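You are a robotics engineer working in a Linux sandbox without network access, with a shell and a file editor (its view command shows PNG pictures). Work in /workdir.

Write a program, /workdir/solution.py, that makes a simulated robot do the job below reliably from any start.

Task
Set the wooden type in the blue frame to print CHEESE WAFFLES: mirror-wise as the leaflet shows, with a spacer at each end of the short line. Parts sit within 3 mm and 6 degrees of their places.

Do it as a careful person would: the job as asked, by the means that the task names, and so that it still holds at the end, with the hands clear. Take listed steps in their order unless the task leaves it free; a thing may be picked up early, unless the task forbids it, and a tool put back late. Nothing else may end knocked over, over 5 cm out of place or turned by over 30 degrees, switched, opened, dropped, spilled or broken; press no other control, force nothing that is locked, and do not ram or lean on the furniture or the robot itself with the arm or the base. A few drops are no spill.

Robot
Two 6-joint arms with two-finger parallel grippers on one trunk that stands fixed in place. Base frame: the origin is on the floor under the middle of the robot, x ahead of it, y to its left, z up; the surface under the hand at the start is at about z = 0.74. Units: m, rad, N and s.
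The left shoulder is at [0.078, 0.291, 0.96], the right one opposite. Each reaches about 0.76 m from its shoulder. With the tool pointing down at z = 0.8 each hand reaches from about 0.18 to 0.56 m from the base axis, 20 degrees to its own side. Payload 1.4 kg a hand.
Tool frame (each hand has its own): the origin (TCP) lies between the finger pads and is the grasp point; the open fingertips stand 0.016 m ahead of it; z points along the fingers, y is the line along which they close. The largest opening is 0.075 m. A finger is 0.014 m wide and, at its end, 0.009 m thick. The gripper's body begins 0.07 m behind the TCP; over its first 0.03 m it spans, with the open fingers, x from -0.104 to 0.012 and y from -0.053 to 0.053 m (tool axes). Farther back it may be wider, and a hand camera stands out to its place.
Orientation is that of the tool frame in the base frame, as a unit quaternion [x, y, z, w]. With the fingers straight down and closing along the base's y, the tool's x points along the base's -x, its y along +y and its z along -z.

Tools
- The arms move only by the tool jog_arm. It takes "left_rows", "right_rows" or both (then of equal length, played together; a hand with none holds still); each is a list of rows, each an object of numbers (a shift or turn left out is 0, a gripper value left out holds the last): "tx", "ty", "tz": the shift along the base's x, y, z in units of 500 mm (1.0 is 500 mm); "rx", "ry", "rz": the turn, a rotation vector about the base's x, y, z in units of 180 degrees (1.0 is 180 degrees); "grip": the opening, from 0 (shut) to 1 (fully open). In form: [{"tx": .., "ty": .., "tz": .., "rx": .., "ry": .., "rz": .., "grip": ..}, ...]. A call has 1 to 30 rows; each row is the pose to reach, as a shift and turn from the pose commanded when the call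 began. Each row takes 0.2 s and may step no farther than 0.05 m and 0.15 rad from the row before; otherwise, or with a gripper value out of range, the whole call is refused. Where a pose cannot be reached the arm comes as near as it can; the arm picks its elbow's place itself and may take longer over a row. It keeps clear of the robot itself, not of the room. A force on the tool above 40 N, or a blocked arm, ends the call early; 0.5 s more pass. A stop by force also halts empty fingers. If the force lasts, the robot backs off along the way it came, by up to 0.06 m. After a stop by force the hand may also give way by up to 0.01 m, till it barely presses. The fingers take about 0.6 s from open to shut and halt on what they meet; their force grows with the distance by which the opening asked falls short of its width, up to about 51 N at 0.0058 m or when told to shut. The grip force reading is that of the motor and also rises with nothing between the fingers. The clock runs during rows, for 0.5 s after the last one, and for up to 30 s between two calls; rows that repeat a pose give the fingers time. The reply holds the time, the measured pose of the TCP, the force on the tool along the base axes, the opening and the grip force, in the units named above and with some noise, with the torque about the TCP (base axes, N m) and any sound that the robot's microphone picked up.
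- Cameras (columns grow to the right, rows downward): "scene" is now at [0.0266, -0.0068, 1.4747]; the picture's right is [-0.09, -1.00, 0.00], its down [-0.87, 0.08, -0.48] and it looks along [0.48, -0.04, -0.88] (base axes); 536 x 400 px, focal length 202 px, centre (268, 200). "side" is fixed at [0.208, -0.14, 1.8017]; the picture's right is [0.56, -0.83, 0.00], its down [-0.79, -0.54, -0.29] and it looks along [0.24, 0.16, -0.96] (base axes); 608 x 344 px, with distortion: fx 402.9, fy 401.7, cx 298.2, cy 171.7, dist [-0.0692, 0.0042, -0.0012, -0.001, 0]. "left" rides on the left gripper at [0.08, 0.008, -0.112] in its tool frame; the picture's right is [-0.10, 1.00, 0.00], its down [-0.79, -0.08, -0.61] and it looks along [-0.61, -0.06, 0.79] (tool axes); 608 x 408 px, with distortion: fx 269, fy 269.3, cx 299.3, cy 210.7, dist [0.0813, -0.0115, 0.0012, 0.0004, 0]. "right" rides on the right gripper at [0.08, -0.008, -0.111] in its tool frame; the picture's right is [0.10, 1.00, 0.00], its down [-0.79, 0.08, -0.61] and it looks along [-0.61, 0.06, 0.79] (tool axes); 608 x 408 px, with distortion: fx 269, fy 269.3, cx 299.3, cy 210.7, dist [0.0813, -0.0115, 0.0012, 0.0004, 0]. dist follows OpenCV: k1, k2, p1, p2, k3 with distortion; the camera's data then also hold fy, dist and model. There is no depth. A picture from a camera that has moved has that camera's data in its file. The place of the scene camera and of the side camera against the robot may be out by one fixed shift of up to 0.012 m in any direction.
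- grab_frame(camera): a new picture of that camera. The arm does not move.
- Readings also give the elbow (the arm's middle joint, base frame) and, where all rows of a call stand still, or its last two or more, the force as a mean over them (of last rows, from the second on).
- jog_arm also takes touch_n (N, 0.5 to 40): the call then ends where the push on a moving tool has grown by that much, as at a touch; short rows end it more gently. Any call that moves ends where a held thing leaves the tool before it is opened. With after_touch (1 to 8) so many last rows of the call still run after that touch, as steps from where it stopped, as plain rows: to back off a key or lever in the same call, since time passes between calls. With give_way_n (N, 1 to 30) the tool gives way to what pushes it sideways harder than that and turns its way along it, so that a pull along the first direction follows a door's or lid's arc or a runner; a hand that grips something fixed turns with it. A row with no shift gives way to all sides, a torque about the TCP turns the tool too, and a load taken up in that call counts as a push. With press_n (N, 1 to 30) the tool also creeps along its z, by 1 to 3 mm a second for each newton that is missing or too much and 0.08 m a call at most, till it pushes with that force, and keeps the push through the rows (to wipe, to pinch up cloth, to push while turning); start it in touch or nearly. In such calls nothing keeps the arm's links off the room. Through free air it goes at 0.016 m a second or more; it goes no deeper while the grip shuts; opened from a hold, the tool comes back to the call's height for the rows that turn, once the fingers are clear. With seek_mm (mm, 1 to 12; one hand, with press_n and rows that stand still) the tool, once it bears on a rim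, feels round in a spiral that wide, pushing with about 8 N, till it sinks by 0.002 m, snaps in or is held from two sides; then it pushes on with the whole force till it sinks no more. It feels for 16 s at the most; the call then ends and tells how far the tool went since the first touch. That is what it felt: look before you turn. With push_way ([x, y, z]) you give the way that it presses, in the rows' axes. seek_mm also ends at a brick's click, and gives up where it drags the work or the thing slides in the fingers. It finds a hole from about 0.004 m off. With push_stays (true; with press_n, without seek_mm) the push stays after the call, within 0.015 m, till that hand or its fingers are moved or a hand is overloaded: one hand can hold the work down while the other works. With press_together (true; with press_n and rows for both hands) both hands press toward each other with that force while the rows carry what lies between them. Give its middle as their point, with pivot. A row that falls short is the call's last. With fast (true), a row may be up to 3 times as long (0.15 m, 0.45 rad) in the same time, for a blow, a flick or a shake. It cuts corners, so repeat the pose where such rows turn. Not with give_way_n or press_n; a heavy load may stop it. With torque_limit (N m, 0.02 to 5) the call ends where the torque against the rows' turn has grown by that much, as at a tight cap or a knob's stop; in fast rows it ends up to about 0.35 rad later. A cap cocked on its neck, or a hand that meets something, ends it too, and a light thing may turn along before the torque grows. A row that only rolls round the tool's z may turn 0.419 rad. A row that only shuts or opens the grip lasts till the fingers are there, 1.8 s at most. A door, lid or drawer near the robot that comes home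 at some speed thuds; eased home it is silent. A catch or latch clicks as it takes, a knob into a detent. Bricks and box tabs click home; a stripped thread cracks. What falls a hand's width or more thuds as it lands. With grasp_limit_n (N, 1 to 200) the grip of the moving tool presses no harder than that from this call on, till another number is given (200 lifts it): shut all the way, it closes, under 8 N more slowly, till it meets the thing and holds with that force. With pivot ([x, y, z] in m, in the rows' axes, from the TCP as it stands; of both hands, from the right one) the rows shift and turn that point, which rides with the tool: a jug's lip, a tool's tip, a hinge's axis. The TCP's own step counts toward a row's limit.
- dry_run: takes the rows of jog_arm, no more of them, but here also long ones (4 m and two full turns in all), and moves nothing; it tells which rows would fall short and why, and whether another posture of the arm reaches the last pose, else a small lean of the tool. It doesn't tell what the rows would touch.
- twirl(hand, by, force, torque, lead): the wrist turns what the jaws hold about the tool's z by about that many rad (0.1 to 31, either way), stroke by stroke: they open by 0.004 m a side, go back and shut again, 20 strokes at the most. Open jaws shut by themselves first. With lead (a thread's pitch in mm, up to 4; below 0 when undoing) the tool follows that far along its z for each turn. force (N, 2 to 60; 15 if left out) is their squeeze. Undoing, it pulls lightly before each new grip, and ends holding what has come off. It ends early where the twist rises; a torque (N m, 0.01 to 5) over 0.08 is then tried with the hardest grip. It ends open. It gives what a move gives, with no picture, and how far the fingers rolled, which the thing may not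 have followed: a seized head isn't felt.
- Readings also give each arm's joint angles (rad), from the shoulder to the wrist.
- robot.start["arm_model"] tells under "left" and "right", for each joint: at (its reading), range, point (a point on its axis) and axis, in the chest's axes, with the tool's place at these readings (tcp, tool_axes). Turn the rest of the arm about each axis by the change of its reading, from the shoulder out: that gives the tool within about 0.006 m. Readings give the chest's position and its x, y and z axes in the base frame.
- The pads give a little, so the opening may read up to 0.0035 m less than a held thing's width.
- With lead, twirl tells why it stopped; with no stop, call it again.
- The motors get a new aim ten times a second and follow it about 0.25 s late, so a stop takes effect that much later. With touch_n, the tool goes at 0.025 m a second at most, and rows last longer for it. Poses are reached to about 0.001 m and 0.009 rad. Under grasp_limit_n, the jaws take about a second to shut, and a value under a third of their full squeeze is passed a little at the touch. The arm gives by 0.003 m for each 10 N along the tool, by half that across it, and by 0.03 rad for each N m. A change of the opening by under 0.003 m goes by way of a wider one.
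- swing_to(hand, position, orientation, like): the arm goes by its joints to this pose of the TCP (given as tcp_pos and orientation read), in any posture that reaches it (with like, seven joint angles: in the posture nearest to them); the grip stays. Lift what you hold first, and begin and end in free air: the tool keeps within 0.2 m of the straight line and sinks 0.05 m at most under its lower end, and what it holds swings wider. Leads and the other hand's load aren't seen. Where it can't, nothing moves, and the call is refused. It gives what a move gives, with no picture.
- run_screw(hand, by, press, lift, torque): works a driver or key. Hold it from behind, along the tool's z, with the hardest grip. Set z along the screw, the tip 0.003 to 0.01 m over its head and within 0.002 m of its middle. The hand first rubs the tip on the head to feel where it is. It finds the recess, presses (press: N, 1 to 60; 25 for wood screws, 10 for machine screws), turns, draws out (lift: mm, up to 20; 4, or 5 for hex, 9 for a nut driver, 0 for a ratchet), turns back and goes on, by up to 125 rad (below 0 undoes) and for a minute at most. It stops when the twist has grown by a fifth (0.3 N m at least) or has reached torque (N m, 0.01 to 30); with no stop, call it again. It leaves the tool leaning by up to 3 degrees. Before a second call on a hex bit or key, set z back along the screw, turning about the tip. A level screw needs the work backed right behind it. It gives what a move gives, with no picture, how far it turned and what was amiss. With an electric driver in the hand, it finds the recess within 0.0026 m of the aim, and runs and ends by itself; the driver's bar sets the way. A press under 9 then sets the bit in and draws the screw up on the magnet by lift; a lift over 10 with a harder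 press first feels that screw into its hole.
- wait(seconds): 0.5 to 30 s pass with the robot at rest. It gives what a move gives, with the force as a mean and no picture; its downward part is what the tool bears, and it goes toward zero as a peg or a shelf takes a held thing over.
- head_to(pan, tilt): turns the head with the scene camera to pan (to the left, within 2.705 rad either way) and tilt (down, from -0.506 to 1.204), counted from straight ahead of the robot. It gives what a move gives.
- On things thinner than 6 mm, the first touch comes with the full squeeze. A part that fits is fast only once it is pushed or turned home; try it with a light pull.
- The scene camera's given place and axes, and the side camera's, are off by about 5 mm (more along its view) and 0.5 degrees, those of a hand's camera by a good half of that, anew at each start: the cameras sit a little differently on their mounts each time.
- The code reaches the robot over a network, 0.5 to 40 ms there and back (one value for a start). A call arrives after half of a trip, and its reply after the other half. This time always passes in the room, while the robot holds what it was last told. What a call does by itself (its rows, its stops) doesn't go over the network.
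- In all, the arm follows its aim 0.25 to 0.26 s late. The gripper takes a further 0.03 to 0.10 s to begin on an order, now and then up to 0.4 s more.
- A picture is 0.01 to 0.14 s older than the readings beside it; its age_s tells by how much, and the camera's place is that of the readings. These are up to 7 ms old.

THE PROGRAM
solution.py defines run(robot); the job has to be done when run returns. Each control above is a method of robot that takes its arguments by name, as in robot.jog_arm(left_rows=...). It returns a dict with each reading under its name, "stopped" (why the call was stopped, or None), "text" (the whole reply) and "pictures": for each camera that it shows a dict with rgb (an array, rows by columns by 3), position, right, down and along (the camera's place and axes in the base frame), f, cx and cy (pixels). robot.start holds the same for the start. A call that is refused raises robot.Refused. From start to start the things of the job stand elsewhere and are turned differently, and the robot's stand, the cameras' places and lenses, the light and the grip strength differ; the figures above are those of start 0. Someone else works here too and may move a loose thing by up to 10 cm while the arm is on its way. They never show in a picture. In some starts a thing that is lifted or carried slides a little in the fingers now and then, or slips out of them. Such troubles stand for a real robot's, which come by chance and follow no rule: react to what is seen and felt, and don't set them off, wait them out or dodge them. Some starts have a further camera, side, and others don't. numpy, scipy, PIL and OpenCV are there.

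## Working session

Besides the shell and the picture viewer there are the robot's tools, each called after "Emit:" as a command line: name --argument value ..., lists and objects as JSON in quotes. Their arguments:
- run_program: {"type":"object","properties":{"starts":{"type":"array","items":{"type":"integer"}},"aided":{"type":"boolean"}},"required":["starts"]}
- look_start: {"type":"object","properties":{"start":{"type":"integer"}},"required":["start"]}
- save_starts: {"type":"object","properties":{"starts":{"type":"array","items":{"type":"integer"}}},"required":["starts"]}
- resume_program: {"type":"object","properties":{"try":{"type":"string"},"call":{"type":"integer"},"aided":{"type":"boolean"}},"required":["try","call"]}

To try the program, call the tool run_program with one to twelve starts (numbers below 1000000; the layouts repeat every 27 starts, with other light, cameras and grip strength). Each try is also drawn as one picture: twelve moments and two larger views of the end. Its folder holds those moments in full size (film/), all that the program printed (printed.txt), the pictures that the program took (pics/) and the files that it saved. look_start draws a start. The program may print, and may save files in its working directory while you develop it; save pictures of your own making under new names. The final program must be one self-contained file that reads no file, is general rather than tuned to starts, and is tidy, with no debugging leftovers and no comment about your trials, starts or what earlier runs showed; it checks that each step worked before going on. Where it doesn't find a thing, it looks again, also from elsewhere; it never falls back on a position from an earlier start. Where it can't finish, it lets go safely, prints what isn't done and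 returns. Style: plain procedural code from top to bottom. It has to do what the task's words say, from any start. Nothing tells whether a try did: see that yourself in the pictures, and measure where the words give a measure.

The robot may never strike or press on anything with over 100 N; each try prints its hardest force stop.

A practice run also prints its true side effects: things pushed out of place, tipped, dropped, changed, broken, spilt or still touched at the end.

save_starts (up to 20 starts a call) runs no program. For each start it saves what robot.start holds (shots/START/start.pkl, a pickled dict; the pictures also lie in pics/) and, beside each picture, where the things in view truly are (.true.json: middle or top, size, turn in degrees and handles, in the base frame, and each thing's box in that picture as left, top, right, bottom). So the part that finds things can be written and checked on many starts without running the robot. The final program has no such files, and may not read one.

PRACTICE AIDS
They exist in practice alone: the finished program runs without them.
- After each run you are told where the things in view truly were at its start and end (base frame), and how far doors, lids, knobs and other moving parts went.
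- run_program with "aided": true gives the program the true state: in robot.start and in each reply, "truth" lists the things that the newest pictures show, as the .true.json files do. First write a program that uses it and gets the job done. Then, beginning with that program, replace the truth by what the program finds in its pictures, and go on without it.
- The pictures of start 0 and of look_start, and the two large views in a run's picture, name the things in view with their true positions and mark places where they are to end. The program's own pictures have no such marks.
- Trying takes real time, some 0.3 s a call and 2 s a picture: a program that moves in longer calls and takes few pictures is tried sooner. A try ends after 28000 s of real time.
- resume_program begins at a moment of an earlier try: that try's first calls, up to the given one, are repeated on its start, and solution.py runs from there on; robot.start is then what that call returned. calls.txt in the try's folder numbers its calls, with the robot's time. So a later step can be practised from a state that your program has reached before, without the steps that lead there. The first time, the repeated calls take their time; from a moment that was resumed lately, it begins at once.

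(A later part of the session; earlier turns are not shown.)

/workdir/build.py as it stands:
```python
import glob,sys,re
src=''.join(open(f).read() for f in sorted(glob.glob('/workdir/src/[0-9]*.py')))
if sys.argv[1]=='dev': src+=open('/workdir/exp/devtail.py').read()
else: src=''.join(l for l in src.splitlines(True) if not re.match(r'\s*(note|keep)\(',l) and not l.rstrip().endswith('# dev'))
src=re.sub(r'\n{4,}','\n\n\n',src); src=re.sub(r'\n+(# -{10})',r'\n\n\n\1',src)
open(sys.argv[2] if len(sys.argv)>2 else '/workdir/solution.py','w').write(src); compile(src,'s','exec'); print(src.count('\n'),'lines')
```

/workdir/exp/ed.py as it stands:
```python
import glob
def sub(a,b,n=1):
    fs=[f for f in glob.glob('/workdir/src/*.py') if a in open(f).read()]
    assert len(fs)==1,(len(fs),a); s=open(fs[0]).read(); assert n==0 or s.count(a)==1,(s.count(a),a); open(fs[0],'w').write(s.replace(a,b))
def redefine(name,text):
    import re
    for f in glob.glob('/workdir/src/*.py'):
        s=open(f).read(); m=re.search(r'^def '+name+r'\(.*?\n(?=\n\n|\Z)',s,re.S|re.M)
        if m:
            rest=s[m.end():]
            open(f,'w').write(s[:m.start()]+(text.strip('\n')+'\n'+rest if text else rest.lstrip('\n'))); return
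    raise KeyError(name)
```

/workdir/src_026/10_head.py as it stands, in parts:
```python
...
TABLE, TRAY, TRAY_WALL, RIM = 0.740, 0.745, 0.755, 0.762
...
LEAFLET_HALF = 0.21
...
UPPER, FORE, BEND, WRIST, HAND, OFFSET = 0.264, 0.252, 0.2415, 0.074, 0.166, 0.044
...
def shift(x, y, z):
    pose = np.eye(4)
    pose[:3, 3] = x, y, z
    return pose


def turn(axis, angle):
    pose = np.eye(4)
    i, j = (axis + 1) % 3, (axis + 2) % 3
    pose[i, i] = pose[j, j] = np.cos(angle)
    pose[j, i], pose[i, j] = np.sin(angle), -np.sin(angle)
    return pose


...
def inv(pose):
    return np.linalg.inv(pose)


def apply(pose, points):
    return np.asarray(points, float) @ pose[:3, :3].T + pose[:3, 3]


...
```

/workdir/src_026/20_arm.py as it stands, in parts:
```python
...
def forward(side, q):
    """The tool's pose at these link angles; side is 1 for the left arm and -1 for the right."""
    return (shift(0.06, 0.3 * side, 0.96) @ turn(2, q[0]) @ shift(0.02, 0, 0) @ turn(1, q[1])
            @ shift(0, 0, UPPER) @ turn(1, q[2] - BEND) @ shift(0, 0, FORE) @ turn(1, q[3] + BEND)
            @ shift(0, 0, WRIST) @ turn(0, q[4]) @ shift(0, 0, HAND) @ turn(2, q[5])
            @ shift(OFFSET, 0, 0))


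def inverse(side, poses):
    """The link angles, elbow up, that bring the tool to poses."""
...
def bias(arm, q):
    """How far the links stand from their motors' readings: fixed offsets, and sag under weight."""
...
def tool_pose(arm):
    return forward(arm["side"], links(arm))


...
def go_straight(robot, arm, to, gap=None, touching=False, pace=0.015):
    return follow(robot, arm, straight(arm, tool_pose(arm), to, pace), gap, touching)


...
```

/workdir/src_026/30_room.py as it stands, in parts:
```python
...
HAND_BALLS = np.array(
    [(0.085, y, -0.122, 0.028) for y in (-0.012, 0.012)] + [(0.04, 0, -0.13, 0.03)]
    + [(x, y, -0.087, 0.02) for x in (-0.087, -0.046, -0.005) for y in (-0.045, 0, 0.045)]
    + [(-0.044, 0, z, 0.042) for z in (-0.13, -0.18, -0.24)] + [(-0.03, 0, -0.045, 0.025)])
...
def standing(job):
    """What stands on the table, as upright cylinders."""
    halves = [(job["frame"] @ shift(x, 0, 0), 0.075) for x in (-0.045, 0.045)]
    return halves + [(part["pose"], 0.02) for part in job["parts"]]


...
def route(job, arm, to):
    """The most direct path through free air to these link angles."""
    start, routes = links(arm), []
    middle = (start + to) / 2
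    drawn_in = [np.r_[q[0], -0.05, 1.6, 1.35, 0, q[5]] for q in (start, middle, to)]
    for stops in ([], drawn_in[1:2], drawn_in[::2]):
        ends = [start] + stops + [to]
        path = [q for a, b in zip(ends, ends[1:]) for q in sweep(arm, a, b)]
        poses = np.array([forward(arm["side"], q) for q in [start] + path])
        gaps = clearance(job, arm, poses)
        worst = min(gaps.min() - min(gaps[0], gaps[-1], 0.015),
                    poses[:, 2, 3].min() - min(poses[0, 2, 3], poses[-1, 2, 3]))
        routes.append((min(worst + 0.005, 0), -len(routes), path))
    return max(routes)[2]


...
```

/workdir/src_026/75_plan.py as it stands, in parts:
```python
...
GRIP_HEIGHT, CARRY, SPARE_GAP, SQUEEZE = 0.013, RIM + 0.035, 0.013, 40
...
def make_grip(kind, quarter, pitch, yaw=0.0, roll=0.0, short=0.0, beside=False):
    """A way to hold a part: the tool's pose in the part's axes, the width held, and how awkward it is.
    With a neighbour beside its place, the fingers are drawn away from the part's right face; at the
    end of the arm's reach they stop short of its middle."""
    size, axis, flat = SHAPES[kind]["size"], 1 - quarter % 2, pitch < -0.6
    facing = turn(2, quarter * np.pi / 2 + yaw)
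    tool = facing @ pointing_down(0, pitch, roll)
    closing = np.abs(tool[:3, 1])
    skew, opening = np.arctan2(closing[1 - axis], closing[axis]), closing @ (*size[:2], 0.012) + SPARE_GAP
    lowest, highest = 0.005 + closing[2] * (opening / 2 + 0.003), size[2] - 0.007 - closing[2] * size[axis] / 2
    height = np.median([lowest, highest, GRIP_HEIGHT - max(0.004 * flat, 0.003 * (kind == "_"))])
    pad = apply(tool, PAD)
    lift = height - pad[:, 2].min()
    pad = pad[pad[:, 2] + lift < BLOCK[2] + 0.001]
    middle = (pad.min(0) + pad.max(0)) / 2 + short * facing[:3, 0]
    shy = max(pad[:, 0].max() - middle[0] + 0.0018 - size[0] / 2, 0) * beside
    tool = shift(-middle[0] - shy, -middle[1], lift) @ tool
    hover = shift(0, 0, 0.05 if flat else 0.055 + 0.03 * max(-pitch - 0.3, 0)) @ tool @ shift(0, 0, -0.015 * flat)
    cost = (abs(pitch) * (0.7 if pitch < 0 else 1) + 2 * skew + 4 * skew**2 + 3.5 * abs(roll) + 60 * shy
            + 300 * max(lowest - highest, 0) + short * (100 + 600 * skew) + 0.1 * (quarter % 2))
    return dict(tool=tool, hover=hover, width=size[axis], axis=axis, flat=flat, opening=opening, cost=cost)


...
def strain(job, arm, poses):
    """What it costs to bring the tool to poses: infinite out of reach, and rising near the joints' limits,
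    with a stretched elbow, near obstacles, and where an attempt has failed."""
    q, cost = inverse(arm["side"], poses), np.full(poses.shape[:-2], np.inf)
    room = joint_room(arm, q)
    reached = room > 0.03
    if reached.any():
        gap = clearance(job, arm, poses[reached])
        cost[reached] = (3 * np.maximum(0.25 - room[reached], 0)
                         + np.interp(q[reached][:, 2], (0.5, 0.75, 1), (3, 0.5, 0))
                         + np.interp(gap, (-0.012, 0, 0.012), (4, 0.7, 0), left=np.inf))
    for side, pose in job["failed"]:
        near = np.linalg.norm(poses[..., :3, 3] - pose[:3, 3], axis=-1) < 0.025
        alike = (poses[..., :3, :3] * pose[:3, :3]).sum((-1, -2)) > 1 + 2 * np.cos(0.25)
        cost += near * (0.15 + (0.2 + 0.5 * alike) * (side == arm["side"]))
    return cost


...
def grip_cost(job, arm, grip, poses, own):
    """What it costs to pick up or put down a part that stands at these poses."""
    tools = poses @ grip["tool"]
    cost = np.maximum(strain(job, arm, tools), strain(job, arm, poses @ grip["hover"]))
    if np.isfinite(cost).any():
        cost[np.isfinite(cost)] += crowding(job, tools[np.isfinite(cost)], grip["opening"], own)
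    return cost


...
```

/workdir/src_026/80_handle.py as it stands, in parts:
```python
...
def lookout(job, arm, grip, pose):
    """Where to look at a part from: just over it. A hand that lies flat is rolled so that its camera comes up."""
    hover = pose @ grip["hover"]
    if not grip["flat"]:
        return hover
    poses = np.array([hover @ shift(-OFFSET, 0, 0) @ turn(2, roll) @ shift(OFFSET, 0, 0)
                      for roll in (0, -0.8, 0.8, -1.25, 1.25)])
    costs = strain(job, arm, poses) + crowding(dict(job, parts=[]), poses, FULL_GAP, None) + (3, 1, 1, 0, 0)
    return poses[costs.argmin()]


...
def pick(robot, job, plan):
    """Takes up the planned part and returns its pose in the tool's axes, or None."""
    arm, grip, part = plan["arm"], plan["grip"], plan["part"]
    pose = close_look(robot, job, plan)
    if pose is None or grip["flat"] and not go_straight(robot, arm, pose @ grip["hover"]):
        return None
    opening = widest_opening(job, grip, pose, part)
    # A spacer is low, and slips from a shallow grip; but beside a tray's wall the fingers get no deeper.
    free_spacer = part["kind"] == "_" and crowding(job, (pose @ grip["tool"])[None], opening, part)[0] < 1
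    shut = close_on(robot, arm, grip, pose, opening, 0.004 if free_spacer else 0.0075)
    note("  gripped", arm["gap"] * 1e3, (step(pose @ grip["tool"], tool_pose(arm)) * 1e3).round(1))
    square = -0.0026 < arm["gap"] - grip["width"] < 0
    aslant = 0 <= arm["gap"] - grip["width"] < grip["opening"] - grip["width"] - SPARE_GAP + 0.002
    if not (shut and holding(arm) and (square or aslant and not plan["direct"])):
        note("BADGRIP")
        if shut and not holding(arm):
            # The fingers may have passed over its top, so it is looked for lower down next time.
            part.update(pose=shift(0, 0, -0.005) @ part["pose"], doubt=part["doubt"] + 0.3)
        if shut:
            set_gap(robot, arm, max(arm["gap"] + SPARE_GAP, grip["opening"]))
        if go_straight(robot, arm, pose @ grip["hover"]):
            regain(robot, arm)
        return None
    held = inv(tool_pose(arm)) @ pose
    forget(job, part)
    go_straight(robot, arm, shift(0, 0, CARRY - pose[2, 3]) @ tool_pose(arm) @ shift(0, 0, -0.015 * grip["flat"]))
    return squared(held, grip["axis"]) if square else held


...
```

```bash
cd /workdir; PYTHONPATH=exp python3 - <<'E'
from ed import *
sub('''def turn(axis, angle):
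    pose = np.eye(4)
    i, j = (axis + 1) % 3, (axis + 2) % 3
    pose[i, i] = pose[j, j] = np.cos(angle)
    pose[j, i], pose[i, j] = np.sin(angle), -np.sin(angle)
''','''def turn(axis, angle):
    pose = np.zeros(np.shape(angle) + (4, 4)) + np.eye(4)
    i, j = (axis + 1) % 3, (axis + 2) % 3
    pose[..., i, i] = pose[..., j, j] = np.cos(angle)
    pose[..., j, i], pose[..., i, j] = np.sin(angle), -np.sin(angle)
''')
sub('''for the right."""
    return (shift(0.06''','''for the right."""
    q = np.moveaxis(q, -1, 0)
    return (shift(0.06''')
redefine('clearance','''
def ball_centres(poses):
    return HAND_BALLS[:, :3] @ np.swapaxes(poses[..., :3, :3], -1, -2) + poses[..., None, :3, 3]


def plate_gap(poses):
    """How far the hand and its fingers stay from the plate that carries the arms."""
    x, y, z = np.moveaxis(ball_centres(poses), -1, 0)
    gaps = np.maximum.reduce([x - np.interp(np.abs(y), (0.15, 0.25), (0.18, 0.155)), np.abs(y) - 0.42, z - 0.91])
    fingers = np.maximum(poses[..., 0, 3] - 0.2, np.abs(poses[..., 2, 3] - 0.87) - 0.07)
    return np.minimum((gaps - HAND_BALLS[:, 3] - 0.012 * (HAND_BALLS[:, 3] > 0.04)).min(-1), fingers)


def held_off(poses):
    """Raised poses of the tool, moved out from the plate where they are close to it."""
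    poses = np.array(poses)
    poses[..., 0, 3] = np.maximum(poses[..., 0, 3], 0.235)
    return poses


def clearance(job, arm, poses):
    """The least distance of the hand, at each of these poses, from what stands in the room. The robot keeps
    clear of itself by its motors' readings, so the plate also counts as seen from those."""
    at, q = ball_centres(poses), inverse(arm["side"], poses)
    x, y, z = np.moveaxis(at, -1, 0)
    behind, along, _ = np.moveaxis(apply(inv(job["leaflet"]), at), -1, 0)
    leaflet = np.maximum.reduce([0.34 * (z - TABLE) - 0.94 * behind, np.abs(along) - LEAFLET_HALF - 0.02,
                                 z - TABLE - 0.32])
    other_hand = np.maximum.reduce([x - 0.24, y * arm["side"] + 0.22, 1.03 - z])
    roller = np.maximum(job["left"] - y, z - TABLE - 0.08)
    gaps = [z - TRAY - 0.005, y - job["wall"], leaflet, other_hand, roller, job["left"] + 0.14 - y]
    low = z.min() < RIM + 0.06
    for pose, reach in standing(job) if low else ():
        gaps.append(np.maximum(np.hypot(x - pose[0, 3], y - pose[1, 3]) - reach, z - RIM - 0.013))
    plate = np.minimum(plate_gap(poses) + 0.006, plate_gap(forward(arm["side"], q - bias(arm, q))))
    return np.minimum((np.minimum.reduce(gaps) - HAND_BALLS[:, 3]).min(-1), plate)
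''')
sub('''        poses = np.array([forward(arm["side"], q) for q in [start] + path])
''','''        poses = forward(arm["side"], [start] + path)
''')
sub('''strain(job, arm, poses @ grip["hover"]))''','''strain(job, arm, held_off(poses @ grip["hover"])))''')
sub('''    hover = pose @ grip["hover"]
    if not grip["flat"]:
        return hover
    poses = np.array([hover @ shift(-OFFSET, 0, 0) @ turn(2, roll) @ shift(OFFSET, 0, 0)
                      for roll in (0, -0.8, 0.8, -1.25, 1.25)])
''','''    hover = pose @ grip["hover"]
    if not grip["flat"]:
        return held_off(hover)
    poses = held_off(hover @ shift(-OFFSET, 0, 0) @ turn(2, (0, -0.8, 0.8, -1.25, 1.25)) @ shift(OFFSET, 0, 0))
''')
sub('''not go_straight(robot, arm, pose @ grip["hover"]):
        return None
''','''not go_straight(robot, arm, held_off(pose @ grip["hover"])):
        return None
''')
sub('''        if go_straight(robot, arm, pose @ grip["hover"]):
''','''        if go_straight(robot, arm, held_off(pose @ grip["hover"])):
''')
sub('''    go_straight(robot, arm, shift(0, 0, CARRY - pose[2, 3]) @ tool_pose(arm) @ shift(0, 0, -0.015 * grip["flat"]))
''','''    lifted = shift(0, 0, CARRY - pose[2, 3]) @ tool_pose(arm) @ shift(0, 0, -0.015 * grip["flat"])
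    go_straight(robot, arm, held_off(lifted))
''')
sub('''    cost = (abs(pitch) * (0.7 if pitch < 0 else 1) + 2 * skew + 4 * skew**2 + 3.5 * abs(roll) + 60 * shy
''','''    narrow_face = size[1 - axis] < 0.015
    cost = (abs(pitch) * (0.7 if pitch < 0 else 1) + 2 * skew + 4 * skew**2 + (3.5 + 4 * narrow_face) * abs(roll)
            + 60 * shy''')
E
sed -n 36,44p src/75_plan.py; grep -n "forward(" src/*.py | cut -c1-150
```

```text
    height = np.median([lowest, highest, GRIP_HEIGHT - max(0.004 * flat, 0.003 * (kind == "_"))])
    pad = apply(tool, PAD)
    lift = height - pad[:, 2].min()
    pad = pad[pad[:, 2] + lift < BLOCK[2] + 0.001]
    middle = (pad.min(0) + pad.max(0)) / 2 + short * facing[:3, 0]
    shy = max(pad[:, 0].max() - middle[0] + 0.0018 - size[0] / 2, 0) * beside
    tool = shift(-middle[0] - shy, -middle[1], lift) @ tool
    hover = shift(0, 0, 0.05 if flat else 0.055 + 0.03 * max(-pitch - 0.3, 0)) @ tool @ shift(0, 0, -0.015 * flat)
    narrow_face = size[1 - axis] < 0.015
src/20_arm.py:4:def forward(side, q):
src/20_arm.py:59:    return forward(arm["side"], links(arm))
src/20_arm.py:90:    pose = forward(arm["side"], np.clip(motors, LOW + 0.02, HIGH - 0.02))
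src/20_arm.py:95:        arm["command"] = forward(arm["side"], arm["motors"])
src/20_arm.py:98:    arm["command"] = forward(arm["side"], arm["motors"]) if reply["stopped"] else pose
src/20_arm.py:121:        poses.append(forward(side, aim))
src/20_arm.py:132:    if not done or (np.abs(step(forward(side, path[-1]), tool_pose(arm))) > (0.035,) * 3 + (0.15,) * 3).any():
src/20_arm.py:165:    tips = np.array([apply(forward(side, q + nudge), (0, 0, TIP)) for nudge in np.eye(7, 6, -1) * 1e-5])
src/20_arm.py:166:    return forward(side, q + (tips[1:] - tips[0]) / 1e-5 @ force / STIFFNESS)
src/30_room.py:44:    plate = np.minimum(plate_gap(poses) + 0.006, plate_gap(forward(arm["side"], q - bias(arm, q))))
src/30_room.py:62:    first, last = forward(side, start), forward(side, to)
src/30_room.py:67:        dip = min(first[2, 3], last[2, 3]) - forward(side, q)[2, 3]
src/30_room.py:68:        raised = inverse(side, shift(0, 0, max(dip, 0)) @ forward(side, q))
src/30_room.py:81:        poses = forward(arm["side"], [start] + path)
src/50_frame.py:134:        if go(robot, job, arm, forward(arm["side"], posture), FULL_GAP):
```

```bash
cd /workdir; sed -n 44,49p src/75_plan.py; PYTHONPATH=exp python3 - <<'E'
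from ed import *
sub('''            + 60 * shy            + 300 * max(lowest - highest, 0) + short * (100 + 600 * skew) + 0.1 * (quarter % 2))''','''            + 60 * shy + 300 * max(lowest - highest, 0) + short * (100 + 600 * skew) + 0.1 * (quarter % 2))''')
E
cd exp; (python3 t_plan2.py 026_start369 026_start396 026_start423 026_start367 026_start394 023_start261 > o1.txt & python3 t_plan2.py 026_start353 026_start356 026_start376 020_start245 020_start248 023_start272 > o2.txt; wait); cat o1.txt o2.txt; python3 z38.py 026_start396 0.215,-0.124 | head -12
```

```text
    narrow_face = size[1 - axis] < 0.015
    cost = (abs(pitch) * (0.7 if pitch < 0 else 1) + 2 * skew + 4 * skew**2 + (3.5 + 4 * narrow_face) * abs(roll)
            + 60 * shy            + 300 * max(lowest - highest, 0) + short * (100 + 600 * skew) + 0.1 * (quarter % 2))
    return dict(tool=tool, hover=hover, width=size[axis], axis=axis, flat=flat, opening=opening, cost=cost)


18 026_start369 25 _:l0 C:r-16 H:r0 E:l-8 E:l-8 S:r-8 E:l-16 _:l-16(1.6) W:l-16 A:l-24 F:l0>l0 F:l0Sr-9(1.9)>l0 L:r0S>r0 E:l0>l0 S:r-16
18 026_start396 16 _:l0 C:r-16 H:r0 E:l-8 E:l-8 S:r-8 E:l-16 _:l-24(2.0) W:l-16 A:l-8 F:l0>l0 F:l0Sr-9(1.8)>l0 L:r0S>r0 E:l0>l0 S:r-16
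18 026_start423 13 _:l0 C:r-8 H:r0 E:l-8 E:l-8 S:r-16 E:l-16 _:r-39Ss18r14(5.2)>l-16 W:l-16 A:l-24 F:l0>l0 F:r0Sr9(1.9)>r0 L:l0 E:l0>l0 S:r-8
16 026_start367 47 _:l-11(1.7)>r17 C:r-11>r9 H:r0 E:l-8 E:l0 S:r0 E:r0S>r0 _:r0(2.8) W:l0(4.1)>r17(3.2) A:r17 F:r9 F:l-11>r0 L:r9 E:r-11S(2.5)>r0 S:r-16
16 026_start394 45 _:l-11(1.6)>r17 C:r9 H:r0 E:l-8 E:l0 S:r0 E:r0S>r0 _:r0(2.9) W:l0(4.3)>r17(3.5) A:r17 F:r9 F:l-11>r0 L:r0 E:r-11S(2.8)>r0 S:r-16
18 023_start261 11 _:l0 C:r-16 H:r0 E:l-8 E:l-8 S:r-8 E:l-16 _:r-39Ss18r14(5.1)>l-16 W:l-16 A:l-24 F:l0>l0 F:l0Sr-9(1.7)>l0 L:r0S>r0 E:l0>l0 S:r-16
2 026_start353 35 _:l-16 C:r0>r0 H:r0 E:r-8 E:l-16 S:r17(2.3)>r0 E:l0>l0 _:r0S(1.9)>r0 W:l-24 A:r-24 F:r-11S>r0 F:r-32r16(2.7)>r0 L:r0 E:l0>l0 S:r17S(3.1)>r0
5 026_start356 18 _:l-8 C:r-16 H:r-16 E:l-16 E:r-24 S:r0 E:l0S>l0 _:r-11S(1.9)>l-8 W:r-39Ss-6r7(3.4)>l-8 A:l-11S>l0 F:l0 F:r-8 L:r-16 E:r17s-10(3.8)>l0 S:r-24
25 026_start376 52 _:l-23>r0 C:r-23S>r0 H:r0Sr9(1.9)>r0 E:r0 E:l0S>r0 S:r0 E:l-23>r0 _:r0Ss-10r9(3.4)>r0 W:l0>r0 A:r0 F:r0 F:r-24 L:l0Sr-18(2.5)>r0 E:l0s10r-9(2.3)>r0 S:r0
2 020_start245 32 _:l-16 C:r0>r0 H:r0 E:r-8 E:l-24 S:r17S(2.3)>r0 E:l0>l0 _:r0S(1.6)>r0 W:l-24 A:r-24 F:r-11S>r0 F:r-32r16(2.7)>r0 L:r0 E:l0>l0 S:r-32s15r8(3.1)>r0
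5 020_start248 17 _:l-8 C:r-16 H:r-16 E:l-16 E:r-24 S:r0 E:l0S>l0 _:l-24(1.8) W:r-39Ss-6r7(3.7)>l-8 A:l-11S>l0 F:l0 F:r-8 L:r-16 E:r0s-10(3.7)>r-24 S:r-24
2 023_start272 36 _:l-16 C:r0>r0 H:r0 E:r0 E:l-24 S:r17(2.3)>r0 E:l0>l0 _:r0S(2.0)>r0 W:l-24 A:l-11S>l-16 F:r-11S>r0 F:r-32r16(2.7)>r0 L:r0 E:l0S>l0 S:r-32s15r8(3.1)>r0
_ [ 221.93 -131.02  740.  ] 66.0
[('_', array([ 222., -131.]))] [(array([ 0.36, -0.19]), array([0.1 , 0.09])), (array([0.36, 0.28]), array([0.1 , 0.09]))] [0.35 0.04]
3.5 r S p-39 r14 s18 gc2.7 st0.8 hov0.4 cl4 room0.15
4.0 l E p-39 r-7 s16 gc2.5 st1.4 hov0.0 cl-3 room0.86
4.0 l E p-39 r-7 s6 gc1.9 st1.8 hov0.0 cl-4 room0.90
4.1 r S p-45 r13 s27 gc3.6 st0.5 hov0.3 cl6 room0.19
4.1 r S p-39 r14 s28 gc3.7 st0.5 hov0.0 cl4 room0.30
4.2 l E p-32 r-16 s-0 gc3.5 st0.2 hov0.0 cl9 room0.87
4.2 l E p-39 r-7 s26 gc3.4 st0.9 hov0.0 cl-1 room0.66
4.4 r S p-45 r7 s24 gc2.7 st1.6 hov0.5 cl-2 room0.12
4.4 l E p-32 r-16 s10 gc4.0 st0.4 hov0.0 cl5 room0.67
4.4 r E p17 r9 s3 gc1.6 st0.8 hov0.9 cl-0 room0.71
```

```bash
cd /workdir; python3 build.py dev; python3 exp/lint.py solution.py
```

```text
1747 lines
unused top []
unused keys ['log', 'start', 'tag', 'call', 'kept']
long [(191, 122), (981, 125), (1345, 135), (1562, 162), (1585, 185), (1657, 181), (1723, 149), (1737, 186), (1747, 124)]
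no doc ['turn', 'blend', 'look', 'run']
```

Emit:
run_program --starts '[450,477,504,531,383,410,380,407,421,448,403,359]'

```text
start 450: the program ran to its end; ended at 1111 s after 607 calls; force stops 0; side effects: none; picture: runs/027_start450/film.png
truly, at the start (base frame, m): type frame middle [0.338, 0.05, 0.751], turned -90.0 degrees; letter c block middle [0.437, 0.014, 0.752], turned 161.0 degrees; letter h block middle [0.273, -0.349, 0.752], turned -28.0 degrees; letter e block middle [0.504, 0.137, 0.752], turned 60.0 degrees; letter e block middle [0.442, 0.122, 0.752], turned 162.0 degrees; letter s block middle [0.496, -0.083, 0.752], turned -154.0 degrees; letter e block middle [0.343, 0.23, 0.757], turned -23.0 degrees; letter w block middle [0.533, 0.215, 0.752], turned -76.0 degrees; letter a block middle [0.245, 0.099, 0.752], turned -94.0 degrees; letter f block middle [0.238, -0.003, 0.752], turned 178.0 degrees; letter f block middle [0.38, 0.28, 0.757], turned 136.0 degrees; letter l block middle [0.492, -0.146, 0.752], turned -104.0 degrees; letter e block middle [0.308, 0.174, 0.752], turned 70.0 degrees; letter s block middle [0.355, -0.357, 0.752], turned 16.0 degrees; metal spacer middle [0.215, -0.124, 0.75], turned 64.0 degrees; metal spacer middle [0.367, 0.421, 0.75], turned -175.0 degrees
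truly, at the end (base frame, m): type frame middle [0.338, 0.05, 0.751], turned -90.0 degrees; letter c block middle [0.365, -0.006, 0.764], turned -90.0 degrees; letter h block middle [0.365, 0.016, 0.764], turned 90.0 degrees; letter e block middle [0.311, 0.093, 0.764], turned -90.0 degrees; letter e block middle [0.365, 0.104, 0.764], turned -90.0 degrees; letter s block middle [0.311, 0.115, 0.764], turned -90.0 degrees; letter e block middle [0.365, 0.06, 0.764], turned -90.0 degrees; letter w block middle [0.311, -0.017, 0.764], turned -90.0 degrees; letter a block middle [0.311, 0.005, 0.764], turned -90.0 degrees; letter f block middle [0.311, 0.049, 0.764], turned -90.0 degrees; letter f block middle [0.311, 0.027, 0.764], turned -90.0 degrees; letter l block middle [0.311, 0.071, 0.764], turned -90.0 degrees; letter e block middle [0.365, 0.038, 0.764], turned -90.0 degrees; letter s block middle [0.365, 0.082, 0.764], turned 90.0 degrees; metal spacer middle [0.365, 0.121, 0.762], turned -90.0 degrees; metal spacer middle [0.365, -0.023, 0.762], turned 90.0 degrees
Both lines are set.

start 477: the program ran to its end; ended at 1095 s after 604 calls; force stops 0; side effects: none; picture: runs/027_start477/film.png
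truly, at the start (base frame, m): type frame middle [0.338, 0.05, 0.751], turned -90.0 degrees; letter c block middle [0.437, 0.014, 0.752], turned 161.0 degrees; letter h block middle [0.273, -0.349, 0.752], turned -28.0 degrees; letter e block middle [0.504, 0.137, 0.752], turned 60.0 degrees; letter e block middle [0.442, 0.122, 0.752], turned 162.0 degrees; letter s block middle [0.496, -0.083, 0.752], turned -154.0 degrees; letter e block middle [0.343, 0.23, 0.757], turned -23.0 degrees; letter w block middle [0.533, 0.215, 0.752], turned -76.0 degrees; letter a block middle [0.245, 0.099, 0.752], turned -94.0 degrees; letter f block middle [0.238, -0.003, 0.752], turned 178.0 degrees; letter f block middle [0.38, 0.28, 0.757], turned 136.0 degrees; letter l block middle [0.492, -0.146, 0.752], turned -104.0 degrees; letter e block middle [0.308, 0.174, 0.752], turned 70.0 degrees; letter s block middle [0.355, -0.357, 0.752], turned 16.0 degrees; metal spacer middle [0.215, -0.124, 0.75], turned 64.0 degrees; metal spacer middle [0.367, 0.421, 0.75], turned -175.0 degrees
truly, at the end (base frame, m): type frame middle [0.338, 0.05, 0.751], turned -90.0 degrees; letter c block middle [0.365, -0.006, 0.764], turned -90.0 degrees; letter h block middle [0.365, 0.016, 0.764], turned 90.0 degrees; letter e block middle [0.365, 0.06, 0.764], turned -90.0 degrees; letter e block middle [0.311, 0.093, 0.764], turned -90.0 degrees; letter s block middle [0.311, 0.115, 0.764], turned -90.0 degrees; letter e block middle [0.365, 0.104, 0.764], turned -90.0 degrees; letter w block middle [0.311, -0.017, 0.764], turned -90.0 degrees; letter a block middle [0.311, 0.005, 0.764], turned -90.0 degrees; letter f block middle [0.311, 0.049, 0.764], turned -90.0 degrees; letter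 f block middle [0.311, 0.027, 0.764], turned -90.0 degrees; letter l block middle [0.311, 0.071, 0.764], turned -90.0 degrees; letter e block middle [0.365, 0.038, 0.764], turned -90.0 degrees; letter s block middle [0.365, 0.082, 0.764], turned 90.0 degrees; metal spacer middle [0.365, 0.121, 0.762], turned -90.0 degrees; metal spacer middle [0.365, -0.023, 0.762], turned 90.0 degrees
Both lines are set.

start 504: the program ran to its end; ended at 947 s after 505 calls; force stops 0; side effects: none; picture: runs/027_start504/film.png
truly, at the start (base frame, m): type frame middle [0.338, 0.05, 0.751], turned -90.0 degrees; letter c block middle [0.437, 0.014, 0.752], turned 161.0 degrees; letter h block middle [0.273, -0.349, 0.752], turned -28.0 degrees; letter e block middle [0.504, 0.137, 0.752], turned 60.0 degrees; letter e block middle [0.442, 0.123, 0.752], turned 162.0 degrees; letter s block middle [0.496, -0.083, 0.752], turned -154.0 degrees; letter e block middle [0.343, 0.23, 0.757], turned -23.0 degrees; letter w block middle [0.533, 0.216, 0.752], turned -76.0 degrees; letter a block middle [0.245, 0.099, 0.752], turned -94.0 degrees; letter f block middle [0.238, -0.002, 0.752], turned 178.0 degrees; letter f block middle [0.38, 0.28, 0.757], turned 136.0 degrees; letter l block middle [0.492, -0.146, 0.752], turned -104.0 degrees; letter e block middle [0.308, 0.174, 0.752], turned 70.0 degrees; letter s block middle [0.355, -0.357, 0.752], turned 16.0 degrees; metal spacer middle [0.215, -0.124, 0.75], turned 64.0 degrees; metal spacer middle [0.367, 0.422, 0.75], turned -175.0 degrees
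truly, at the end (base frame, m): type frame middle [0.338, 0.05, 0.751], turned -90.0 degrees; letter c block middle [0.365, -0.006, 0.764], turned -90.0 degrees; letter h block middle [0.365, 0.016, 0.764], turned 90.0 degrees; letter e block middle [0.365, 0.06, 0.764], turned -90.0 degrees; letter e block middle [0.311, 0.093, 0.764], turned -90.0 degrees; letter s block middle [0.311, 0.115, 0.764], turned -90.0 degrees; letter e block middle [0.365, 0.104, 0.764], turned -90.0 degrees; letter w block middle [0.311, -0.017, 0.764], turned -90.0 degrees; letter a block middle [0.311, 0.005, 0.764], turned -90.0 degrees; letter f block middle [0.311, 0.049, 0.764], turned -90.0 degrees; letter f block middle [0.311, 0.027, 0.764], turned -90.0 degrees; letter l block middle [0.311, 0.071, 0.764], turned -90.0 degrees; letter e block middle [0.365, 0.038, 0.764], turned -90.0 degrees; letter s block middle [0.365, 0.082, 0.764], turned 90.0 degrees; metal spacer middle [0.365, 0.121, 0.762], turned -89.0 degrees; metal spacer middle [0.365, -0.023, 0.762], turned 90.0 degrees
Both lines are set.

start 531: the program ran to its end; ended at 968 s after 528 calls; force stops 0; side effects: none; picture: runs/027_start531/film.png
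truly, at the start (base frame, m): type frame middle [0.338, 0.05, 0.751], turned -90.0 degrees; letter c block middle [0.437, 0.014, 0.752], turned 161.0 degrees; letter h block middle [0.273, -0.349, 0.752], turned -28.0 degrees; letter e block middle [0.504, 0.137, 0.752], turned 60.0 degrees; letter e block middle [0.442, 0.123, 0.752], turned 162.0 degrees; letter s block middle [0.496, -0.083, 0.752], turned -154.0 degrees; letter e block middle [0.343, 0.23, 0.757], turned -23.0 degrees; letter w block middle [0.533, 0.216, 0.752], turned -76.0 degrees; letter a block middle [0.245, 0.099, 0.752], turned -94.0 degrees; letter f block middle [0.238, -0.002, 0.752], turned 178.0 degrees; letter f block middle [0.38, 0.28, 0.757], turned 136.0 degrees; letter l block middle [0.492, -0.146, 0.752], turned -104.0 degrees; letter e block middle [0.308, 0.174, 0.752], turned 70.0 degrees; letter s block middle [0.355, -0.357, 0.752], turned 16.0 degrees; metal spacer middle [0.215, -0.124, 0.75], turned 64.0 degrees; metal spacer middle [0.367, 0.422, 0.75], turned -175.0 degrees
truly, at the end (base frame, m): type frame middle [0.338, 0.05, 0.751], turned -90.0 degrees; letter c block middle [0.365, -0.006, 0.764], turned -90.0 degrees; letter h block middle [0.365, 0.016, 0.764], turned 90.0 degrees; letter e block middle [0.365, 0.038, 0.764], turned -90.0 degrees; letter e block middle [0.311, 0.093, 0.764], turned -90.0 degrees; letter s block middle [0.311, 0.115, 0.764], turned -90.0 degrees; letter e block middle [0.365, 0.06, 0.764], turned -90.0 degrees; letter w block middle [0.311, -0.017, 0.764], turned -90.0 degrees; letter a block middle [0.311, 0.005, 0.764], turned -90.0 degrees; letter f block middle [0.311, 0.049, 0.764], turned -90.0 degrees; letter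 f block middle [0.311, 0.027, 0.764], turned -90.0 degrees; letter l block middle [0.311, 0.071, 0.764], turned -90.0 degrees; letter e block middle [0.365, 0.104, 0.764], turned -90.0 degrees; letter s block middle [0.365, 0.082, 0.764], turned 90.0 degrees; metal spacer middle [0.365, 0.122, 0.762], turned -91.0 degrees; metal spacer middle [0.365, -0.023, 0.762], turned 90.0 degrees
Both lines are set.

start 383: the program ran to its end; ended at 1047 s after 580 calls; force stops 0; side effects: none; picture: runs/027_start383/film.png
truly, at the start (base frame, m): type frame middle [0.317, 0.001, 0.751], turned -55.0 degrees; letter c block middle [0.497, -0.07, 0.752], turned 66.0 degrees; letter h block middle [0.505, -0.156, 0.752], turned 1.0 degrees; letter e block middle [0.494, 0.088, 0.752], turned -8.0 degrees; letter e block middle [0.217, -0.256, 0.752], turned -97.0 degrees; letter s block middle [0.314, -0.261, 0.757], turned -168.0 degrees; letter e block middle [0.469, 0.029, 0.752], turned -174.0 degrees; letter w block middle [0.212, 0.205, 0.752], turned 10.0 degrees; letter a block middle [0.477, 0.216, 0.752], turned 85.0 degrees; letter f block middle [0.401, -0.262, 0.757], turned -142.0 degrees; letter f block middle [0.356, 0.389, 0.752], turned -66.0 degrees; letter l block middle [0.353, -0.175, 0.757], turned -68.0 degrees; letter e block middle [0.248, 0.364, 0.752], turned 157.0 degrees; letter s block middle [0.523, -0.289, 0.752], turned -152.0 degrees; metal spacer middle [0.279, -0.19, 0.755], turned 35.0 degrees; metal spacer middle [0.512, 0.361, 0.75], turned 129.0 degrees
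truly, at the end (base frame, m): type frame middle [0.317, 0.001, 0.751], turned -55.0 degrees; letter c block middle [0.371, -0.03, 0.764], turned -55.0 degrees; letter h block middle [0.359, -0.011, 0.764], turned -55.0 degrees; letter e block middle [0.346, 0.007, 0.764], turned -55.0 degrees; letter e block middle [0.27, 0.021, 0.764], turned -55.0 degrees; letter s block middle [0.321, 0.043, 0.764], turned -54.0 degrees; letter e block middle [0.334, 0.025, 0.764], turned -55.0 degrees; letter w block middle [0.333, -0.069, 0.764], turned -55.0 degrees; letter a block middle [0.32, -0.051, 0.764], turned -55.0 degrees; letter f block middle [0.295, -0.015, 0.764], turned -55.0 degrees; letter f block middle [0.308, -0.033, 0.764], turned -55.0 degrees; letter l block middle [0.283, 0.003, 0.764], turned -55.0 degrees; letter e block middle [0.309, 0.061, 0.764], turned -54.0 degrees; letter s block middle [0.258, 0.04, 0.764], turned -55.0 degrees; metal spacer middle [0.299, 0.075, 0.762], turned -54.0 degrees; metal spacer middle [0.38, -0.044, 0.762], turned 125.0 degrees
Both lines are set.

start 410: the program ran to its end; ended at 977 s after 529 calls; force stops 0; side effects: none; picture: runs/027_start410/film.png
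truly, at the start (base frame, m): type frame middle [0.317, 0.001, 0.751], turned -55.0 degrees; letter c block middle [0.497, -0.07, 0.752], turned 66.0 degrees; letter h block middle [0.505, -0.156, 0.752], turned 1.0 degrees; letter e block middle [0.494, 0.088, 0.752], turned -8.0 degrees; letter e block middle [0.217, -0.256, 0.752], turned -97.0 degrees; letter s block middle [0.314, -0.261, 0.757], turned -168.0 degrees; letter e block middle [0.469, 0.028, 0.752], turned -174.0 degrees; letter w block middle [0.212, 0.205, 0.752], turned 10.0 degrees; letter a block middle [0.477, 0.216, 0.752], turned 85.0 degrees; letter f block middle [0.401, -0.262, 0.757], turned -142.0 degrees; letter f block middle [0.357, 0.388, 0.752], turned -66.0 degrees; letter l block middle [0.353, -0.175, 0.757], turned -68.0 degrees; letter e block middle [0.248, 0.364, 0.752], turned 157.0 degrees; letter s block middle [0.523, -0.289, 0.752], turned -152.0 degrees; metal spacer middle [0.279, -0.19, 0.755], turned 35.0 degrees; metal spacer middle [0.512, 0.36, 0.75], turned 129.0 degrees
truly, at the end (base frame, m): type frame middle [0.317, 0.001, 0.751], turned -55.0 degrees; letter c block middle [0.371, -0.03, 0.764], turned -55.0 degrees; letter h block middle [0.359, -0.012, 0.764], turned -55.0 degrees; letter e block middle [0.346, 0.006, 0.764], turned -55.0 degrees; letter e block middle [0.271, 0.021, 0.764], turned -55.0 degrees; letter s block middle [0.321, 0.042, 0.764], turned -56.0 degrees; letter e block middle [0.333, 0.024, 0.764], turned -56.0 degrees; letter w block middle [0.333, -0.069, 0.764], turned -55.0 degrees; letter a block middle [0.321, -0.051, 0.764], turned -55.0 degrees; letter f block middle [0.296, -0.015, 0.764], turned -55.0 degrees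; letter f block middle [0.308, -0.033, 0.764], turned -55.0 degrees; letter l block middle [0.283, 0.003, 0.764], turned -55.0 degrees; letter e block middle [0.308, 0.061, 0.764], turned -56.0 degrees; letter s block middle [0.258, 0.039, 0.764], turned -55.0 degrees; metal spacer middle [0.299, 0.075, 0.762], turned -56.0 degrees; metal spacer middle [0.38, -0.044, 0.762], turned 125.0 degrees
Both lines are set.

start 380: the program ran to its end; ended at 1008 s after 543 calls; force stops 0; side effects: none; picture: runs/027_start380/film.png
truly, at the start (base frame, m): type frame middle [0.329, -0.045, 0.751], turned -92.0 degrees; letter c block middle [0.317, -0.439, 0.752], turned -30.0 degrees; letter h block middle [0.441, -0.046, 0.752], turned -69.0 degrees; letter e block middle [0.28, 0.361, 0.752], turned -118.0 degrees; letter e block middle [0.427, -0.313, 0.757], turned 128.0 degrees; letter s block middle [0.226, -0.19, 0.752], turned -37.0 degrees; letter e block middle [0.492, 0.227, 0.752], turned 173.0 degrees; letter w block middle [0.319, 0.168, 0.757], turned -35.0 degrees; letter a block middle [0.484, 0.056, 0.752], turned -154.0 degrees; letter f block middle [0.254, -0.459, 0.752], turned -21.0 degrees; letter f block middle [0.221, -0.039, 0.752], turned 123.0 degrees; letter l block middle [0.434, -0.135, 0.752], turned -127.0 degrees; letter e block middle [0.49, 0.142, 0.752], turned 29.0 degrees; letter s block middle [0.219, -0.257, 0.752], turned -43.0 degrees; metal spacer middle [0.244, -0.137, 0.75], turned 15.0 degrees; metal spacer middle [0.339, 0.331, 0.75], turned -89.0 degrees
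truly, at the end (base frame, m): type frame middle [0.329, -0.045, 0.751], turned -92.0 degrees; letter c block middle [0.355, -0.102, 0.764], turned -92.0 degrees; letter h block middle [0.355, -0.08, 0.764], turned 88.0 degrees; letter e block middle [0.304, -0.001, 0.764], turned -92.0 degrees; letter e block middle [0.356, -0.058, 0.764], turned -92.0 degrees; letter s block middle [0.305, 0.021, 0.764], turned -92.0 degrees; letter e block middle [0.358, 0.008, 0.764], turned -92.0 degrees; letter w block middle [0.3, -0.111, 0.764], turned -92.0 degrees; letter a block middle [0.301, -0.089, 0.764], turned -92.0 degrees; letter f block middle [0.302, -0.067, 0.764], turned -92.0 degrees; letter f block middle [0.302, -0.045, 0.764], turned -92.0 degrees; letter l block middle [0.303, -0.023, 0.764], turned -92.0 degrees; letter e block middle [0.357, -0.036, 0.764], turned -92.0 degrees; letter s block middle [0.358, -0.014, 0.764], turned -92.0 degrees; metal spacer middle [0.358, 0.025, 0.762], turned 88.0 degrees; metal spacer middle [0.354, -0.118, 0.762], turned 88.0 degrees
Both lines are set.

start 407: the program ran to its end; ended at 1063 s after 575 calls; force stops 0; side effects: none; picture: runs/027_start407/film.png
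truly, at the start (base frame, m): type frame middle [0.329, -0.045, 0.751], turned -92.0 degrees; letter c block middle [0.317, -0.439, 0.752], turned -30.0 degrees; letter h block middle [0.441, -0.046, 0.752], turned -69.0 degrees; letter e block middle [0.28, 0.361, 0.752], turned -118.0 degrees; letter e block middle [0.427, -0.313, 0.757], turned 128.0 degrees; letter s block middle [0.226, -0.19, 0.752], turned -37.0 degrees; letter e block middle [0.492, 0.227, 0.752], turned 173.0 degrees; letter w block middle [0.319, 0.168, 0.757], turned -35.0 degrees; letter a block middle [0.484, 0.056, 0.752], turned -154.0 degrees; letter f block middle [0.254, -0.459, 0.752], turned -21.0 degrees; letter f block middle [0.221, -0.039, 0.752], turned 123.0 degrees; letter l block middle [0.434, -0.135, 0.752], turned -127.0 degrees; letter e block middle [0.49, 0.142, 0.752], turned 29.0 degrees; letter s block middle [0.219, -0.257, 0.752], turned -43.0 degrees; metal spacer middle [0.244, -0.137, 0.75], turned 15.0 degrees; metal spacer middle [0.339, 0.331, 0.75], turned -89.0 degrees
truly, at the end (base frame, m): type frame middle [0.329, -0.045, 0.751], turned -92.0 degrees; letter c block middle [0.354, -0.102, 0.764], turned -92.0 degrees; letter h block middle [0.355, -0.08, 0.764], turned 89.0 degrees; letter e block middle [0.304, -0.001, 0.764], turned -92.0 degrees; letter e block middle [0.356, -0.058, 0.764], turned -91.0 degrees; letter s block middle [0.305, 0.021, 0.764], turned -92.0 degrees; letter e block middle [0.358, 0.008, 0.764], turned -91.0 degrees; letter w block middle [0.3, -0.111, 0.764], turned -92.0 degrees; letter a block middle [0.301, -0.089, 0.764], turned -92.0 degrees; letter f block middle [0.302, -0.067, 0.764], turned -92.0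 degrees; letter f block middle [0.303, -0.045, 0.764], turned -92.0 degrees; letter l block middle [0.303, -0.023, 0.764], turned -92.0 degrees; letter e block middle [0.357, -0.036, 0.764], turned -91.0 degrees; letter s block middle [0.358, -0.014, 0.764], turned -91.0 degrees; metal spacer middle [0.359, 0.025, 0.762], turned 89.0 degrees; metal spacer middle [0.354, -0.118, 0.762], turned 88.0 degrees
Both lines are set.

start 421: the program ran to its end; ended at 1647 s after 854 calls; force stops 0; side effects: none; picture: runs/027_start421/film.png
truly, at the start (base frame, m): type frame middle [0.322, -0.088, 0.751], turned 30.0 degrees; letter c block middle [0.288, -0.224, 0.752], turned 93.0 degrees; letter h block middle [0.367, -0.284, 0.757], turned -7.0 degrees; letter e block middle [0.311, 0.139, 0.757], turned -130.0 degrees; letter e block middle [0.223, -0.405, 0.752], turned -44.0 degrees; letter s block middle [0.492, -0.214, 0.752], turned 172.0 degrees; letter e block middle [0.331, 0.303, 0.752], turned -45.0 degrees; letter w block middle [0.533, 0.204, 0.752], turned -115.0 degrees; letter a block middle [0.464, -0.042, 0.752], turned 95.0 degrees; letter f block middle [0.413, -0.474, 0.752], turned 154.0 degrees; letter f block middle [0.509, 0.067, 0.752], turned 176.0 degrees; letter l block middle [0.298, -0.496, 0.752], turned -98.0 degrees; letter e block middle [0.487, -0.137, 0.752], turned 14.0 degrees; letter s block middle [0.321, -0.384, 0.757], turned 112.0 degrees; metal spacer middle [0.224, -0.309, 0.75], turned -73.0 degrees; metal spacer middle [0.508, 0.138, 0.75], turned 125.0 degrees
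truly, at the end (base frame, m): type frame middle [0.322, -0.088, 0.751], turned 30.0 degrees; letter c block middle [0.342, 0.092, 0.757], turned 136.0 degrees; letter h block middle [0.367, -0.284, 0.757], turned -7.0 degrees; letter e block middle [0.311, 0.139, 0.757], turned -130.0 degrees; letter e block middle [0.223, -0.405, 0.752], turned -44.0 degrees; letter s block middle [0.492, -0.214, 0.752], turned 172.0 degrees; letter e block middle [0.346, -0.043, 0.764], turned -150.0 degrees; letter w block middle [0.251, -0.099, 0.764], turned -150.0 degrees; letter a block middle [0.269, -0.087, 0.764], turned -150.0 degrees; letter f block middle [0.288, -0.076, 0.764], turned -150.0 degrees; letter f block middle [0.307, -0.065, 0.764], turned -150.0 degrees; letter l block middle [0.327, -0.054, 0.764], turned -150.0 degrees; letter e block middle [0.487, -0.137, 0.752], turned 14.0 degrees; letter s block middle [0.364, -0.031, 0.764], turned -150.0 degrees; metal spacer middle [0.224, -0.309, 0.75], turned -73.0 degrees; metal spacer middle [0.277, -0.146, 0.757], turned 29.0 degrees
Not set, or not seen to sit right: C (place 2 of CHEESE), H (place 3 of CHEESE), E (place 4 of CHEESE), E (place 5 of CHEESE), S (place 6 of CHEESE), E (place 7 of CHEESE), spacer (place 8 of CHEESE)

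start 448: the program ran to its end; ended at 1072 s after 576 calls; force stops 0; side effects: none; picture: runs/027_start448/film.png
truly, at the start (base frame, m): type frame middle [0.322, -0.088, 0.751], turned 30.0 degrees; letter c block middle [0.288, -0.224, 0.752], turned 93.0 degrees; letter h block middle [0.367, -0.285, 0.757], turned -7.0 degrees; letter e block middle [0.311, 0.139, 0.757], turned -130.0 degrees; letter e block middle [0.223, -0.405, 0.752], turned -44.0 degrees; letter s block middle [0.492, -0.214, 0.752], turned 172.0 degrees; letter e block middle [0.331, 0.303, 0.752], turned -45.0 degrees; letter w block middle [0.533, 0.204, 0.752], turned -115.0 degrees; letter a block middle [0.464, -0.042, 0.752], turned 95.0 degrees; letter f block middle [0.413, -0.475, 0.752], turned 154.0 degrees; letter f block middle [0.509, 0.067, 0.752], turned 176.0 degrees; letter l block middle [0.298, -0.496, 0.752], turned -98.0 degrees; letter e block middle [0.486, -0.138, 0.752], turned 14.0 degrees; letter s block middle [0.321, -0.384, 0.757], turned 112.0 degrees; metal spacer middle [0.224, -0.309, 0.75], turned -73.0 degrees; metal spacer middle [0.508, 0.138, 0.75], turned 125.0 degrees
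truly, at the end (base frame, m): type frame middle [0.322, -0.088, 0.751], turned 30.0 degrees; letter c block middle [0.287, -0.139, 0.764], turned -150.0 degrees; letter h block middle [0.306, -0.128, 0.764], turned 30.0 degrees; letter e block middle [0.344, -0.106, 0.764], turned -150.0 degrees; letter e block middle [0.345, -0.043, 0.764], turned -150.0 degrees; letter s block middle [0.364, -0.032, 0.764], turned -150.0 degrees; letter e block middle [0.325, -0.117, 0.764], turned -150.0 degrees; letter w block middle [0.25, -0.099, 0.764], turned -150.0 degrees; letter a block middle [0.269, -0.087, 0.764], turned -150.0 degrees; letter f block middle [0.288, -0.076, 0.764], turned -150.0 degrees; letter f block middle [0.307, -0.065, 0.764], turned -150.0 degrees; letter l block middle [0.326, -0.054, 0.764], turned -150.0 degrees; letter e block middle [0.382, -0.084, 0.764], turned -150.0 degrees; letter s block middle [0.363, -0.095, 0.764], turned -150.0 degrees; metal spacer middle [0.397, -0.076, 0.762], turned -150.0 degrees; metal spacer middle [0.273, -0.148, 0.762], turned -150.0 degrees
Both lines are set.

start 403: the program ran to its end; ended at 1183 s after 628 calls; force stops 0; side effects: none; picture: runs/027_start403/film.png
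truly, at the start (base frame, m): type frame middle [0.338, -0.15, 0.751], turned -90.0 degrees; letter c block middle [0.59, -0.366, 0.752], turned -114.0 degrees; letter h block middle [0.219, -0.227, 0.752], turned 169.0 degrees; letter e block middle [0.519, 0.15, 0.752], turned -179.0 degrees; letter e block middle [0.36, -0.383, 0.757], turned -145.0 degrees; letter s block middle [0.274, -0.273, 0.752], turned -75.0 degrees; letter e block middle [0.524, 0.094, 0.752], turned 113.0 degrees; letter w block middle [0.305, 0.259, 0.752], turned 46.0 degrees; letter a block middle [0.454, -0.091, 0.752], turned -31.0 degrees; letter f block middle [0.577, -0.418, 0.752], turned 166.0 degrees; letter f block middle [0.444, -0.234, 0.752], turned -135.0 degrees; letter l block middle [0.22, -0.082, 0.752], turned -155.0 degrees; letter e block middle [0.238, -0.033, 0.752], turned -74.0 degrees; letter s block middle [0.496, -0.261, 0.752], turned -79.0 degrees; metal spacer middle [0.228, -0.273, 0.75], turned -39.0 degrees; metal spacer middle [0.52, 0.044, 0.75], turned 142.0 degrees
truly, at the end (base frame, m): type frame middle [0.338, -0.15, 0.751], turned -90.0 degrees; letter c block middle [0.365, -0.206, 0.764], turned -90.0 degrees; letter h block middle [0.365, -0.184, 0.764], turned -90.0 degrees; letter e block middle [0.365, -0.14, 0.764], turned -90.0 degrees; letter e block middle [0.365, -0.162, 0.764], turned -90.0 degrees; letter s block middle [0.311, -0.085, 0.764], turned 90.0 degrees; letter e block middle [0.365, -0.096, 0.764], turned -90.0 degrees; letter w block middle [0.311, -0.217, 0.764], turned -90.0 degrees; letter a block middle [0.311, -0.195, 0.764], turned -90.0 degrees; letter f block middle [0.311, -0.151, 0.764], turned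 -90.0 degrees; letter f block middle [0.311, -0.173, 0.764], turned -90.0 degrees; letter l block middle [0.311, -0.129, 0.764], turned -90.0 degrees; letter e block middle [0.311, -0.107, 0.764], turned -90.0 degrees; letter s block middle [0.365, -0.118, 0.764], turned 90.0 degrees; metal spacer middle [0.365, -0.079, 0.762], turned -90.0 degrees; metal spacer middle [0.365, -0.223, 0.762], turned 90.0 degrees
Both lines are set.

start 359: the program ran to its end; ended at 888 s after 488 calls; force stops 0; side effects: none; picture: runs/027_start359/film.png
truly, at the start (base frame, m): type frame middle [0.338, 0.05, 0.751], turned -90.0 degrees; letter c block middle [0.332, -0.343, 0.752], turned -171.0 degrees; letter h block middle [0.313, -0.17, 0.757], turned 120.0 degrees; letter e block middle [0.473, 0.33, 0.752], turned 56.0 degrees; letter e block middle [0.469, -0.014, 0.752], turned 102.0 degrees; letter s block middle [0.393, -0.356, 0.752], turned -157.0 degrees; letter e block middle [0.479, 0.418, 0.752], turned -174.0 degrees; letter w block middle [0.245, 0.161, 0.752], turned -132.0 degrees; letter a block middle [0.519, 0.218, 0.752], turned -144.0 degrees; letter f block middle [0.229, -0.071, 0.752], turned -171.0 degrees; letter f block middle [0.475, 0.078, 0.752], turned -61.0 degrees; letter l block middle [0.564, -0.228, 0.752], turned 114.0 degrees; letter e block middle [0.468, 0.139, 0.752], turned -26.0 degrees; letter s block middle [0.482, -0.081, 0.752], turned 96.0 degrees; metal spacer middle [0.313, -0.125, 0.755], turned -121.0 degrees; metal spacer middle [0.414, 0.336, 0.755], turned -22.0 degrees
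truly, at the end (base frame, m): type frame middle [0.338, 0.05, 0.751], turned -90.0 degrees; letter c block middle [0.365, -0.006, 0.764], turned -90.0 degrees; letter h block middle [0.365, 0.016, 0.764], turned -90.0 degrees; letter e block middle [0.311, 0.093, 0.764], turned -90.0 degrees; letter e block middle [0.365, 0.06, 0.764], turned -90.0 degrees; letter s block middle [0.365, 0.082, 0.764], turned -90.0 degrees; letter e block middle [0.365, 0.104, 0.764], turned -90.0 degrees; letter w block middle [0.311, -0.017, 0.764], turned -90.0 degrees; letter a block middle [0.311, 0.005, 0.764], turned -90.0 degrees; letter f block middle [0.311, 0.049, 0.764], turned -90.0 degrees; letter f block middle [0.311, 0.027, 0.764], turned -90.0 degrees; letter l block middle [0.311, 0.071, 0.764], turned -90.0 degrees; letter e block middle [0.365, 0.038, 0.764], turned -90.0 degrees; letter s block middle [0.311, 0.115, 0.764], turned -90.0 degrees; metal spacer middle [0.365, -0.023, 0.762], turned -90.0 degrees; metal spacer middle [0.365, 0.12, 0.762], turned 90.0 degrees
Both lines are set.
```

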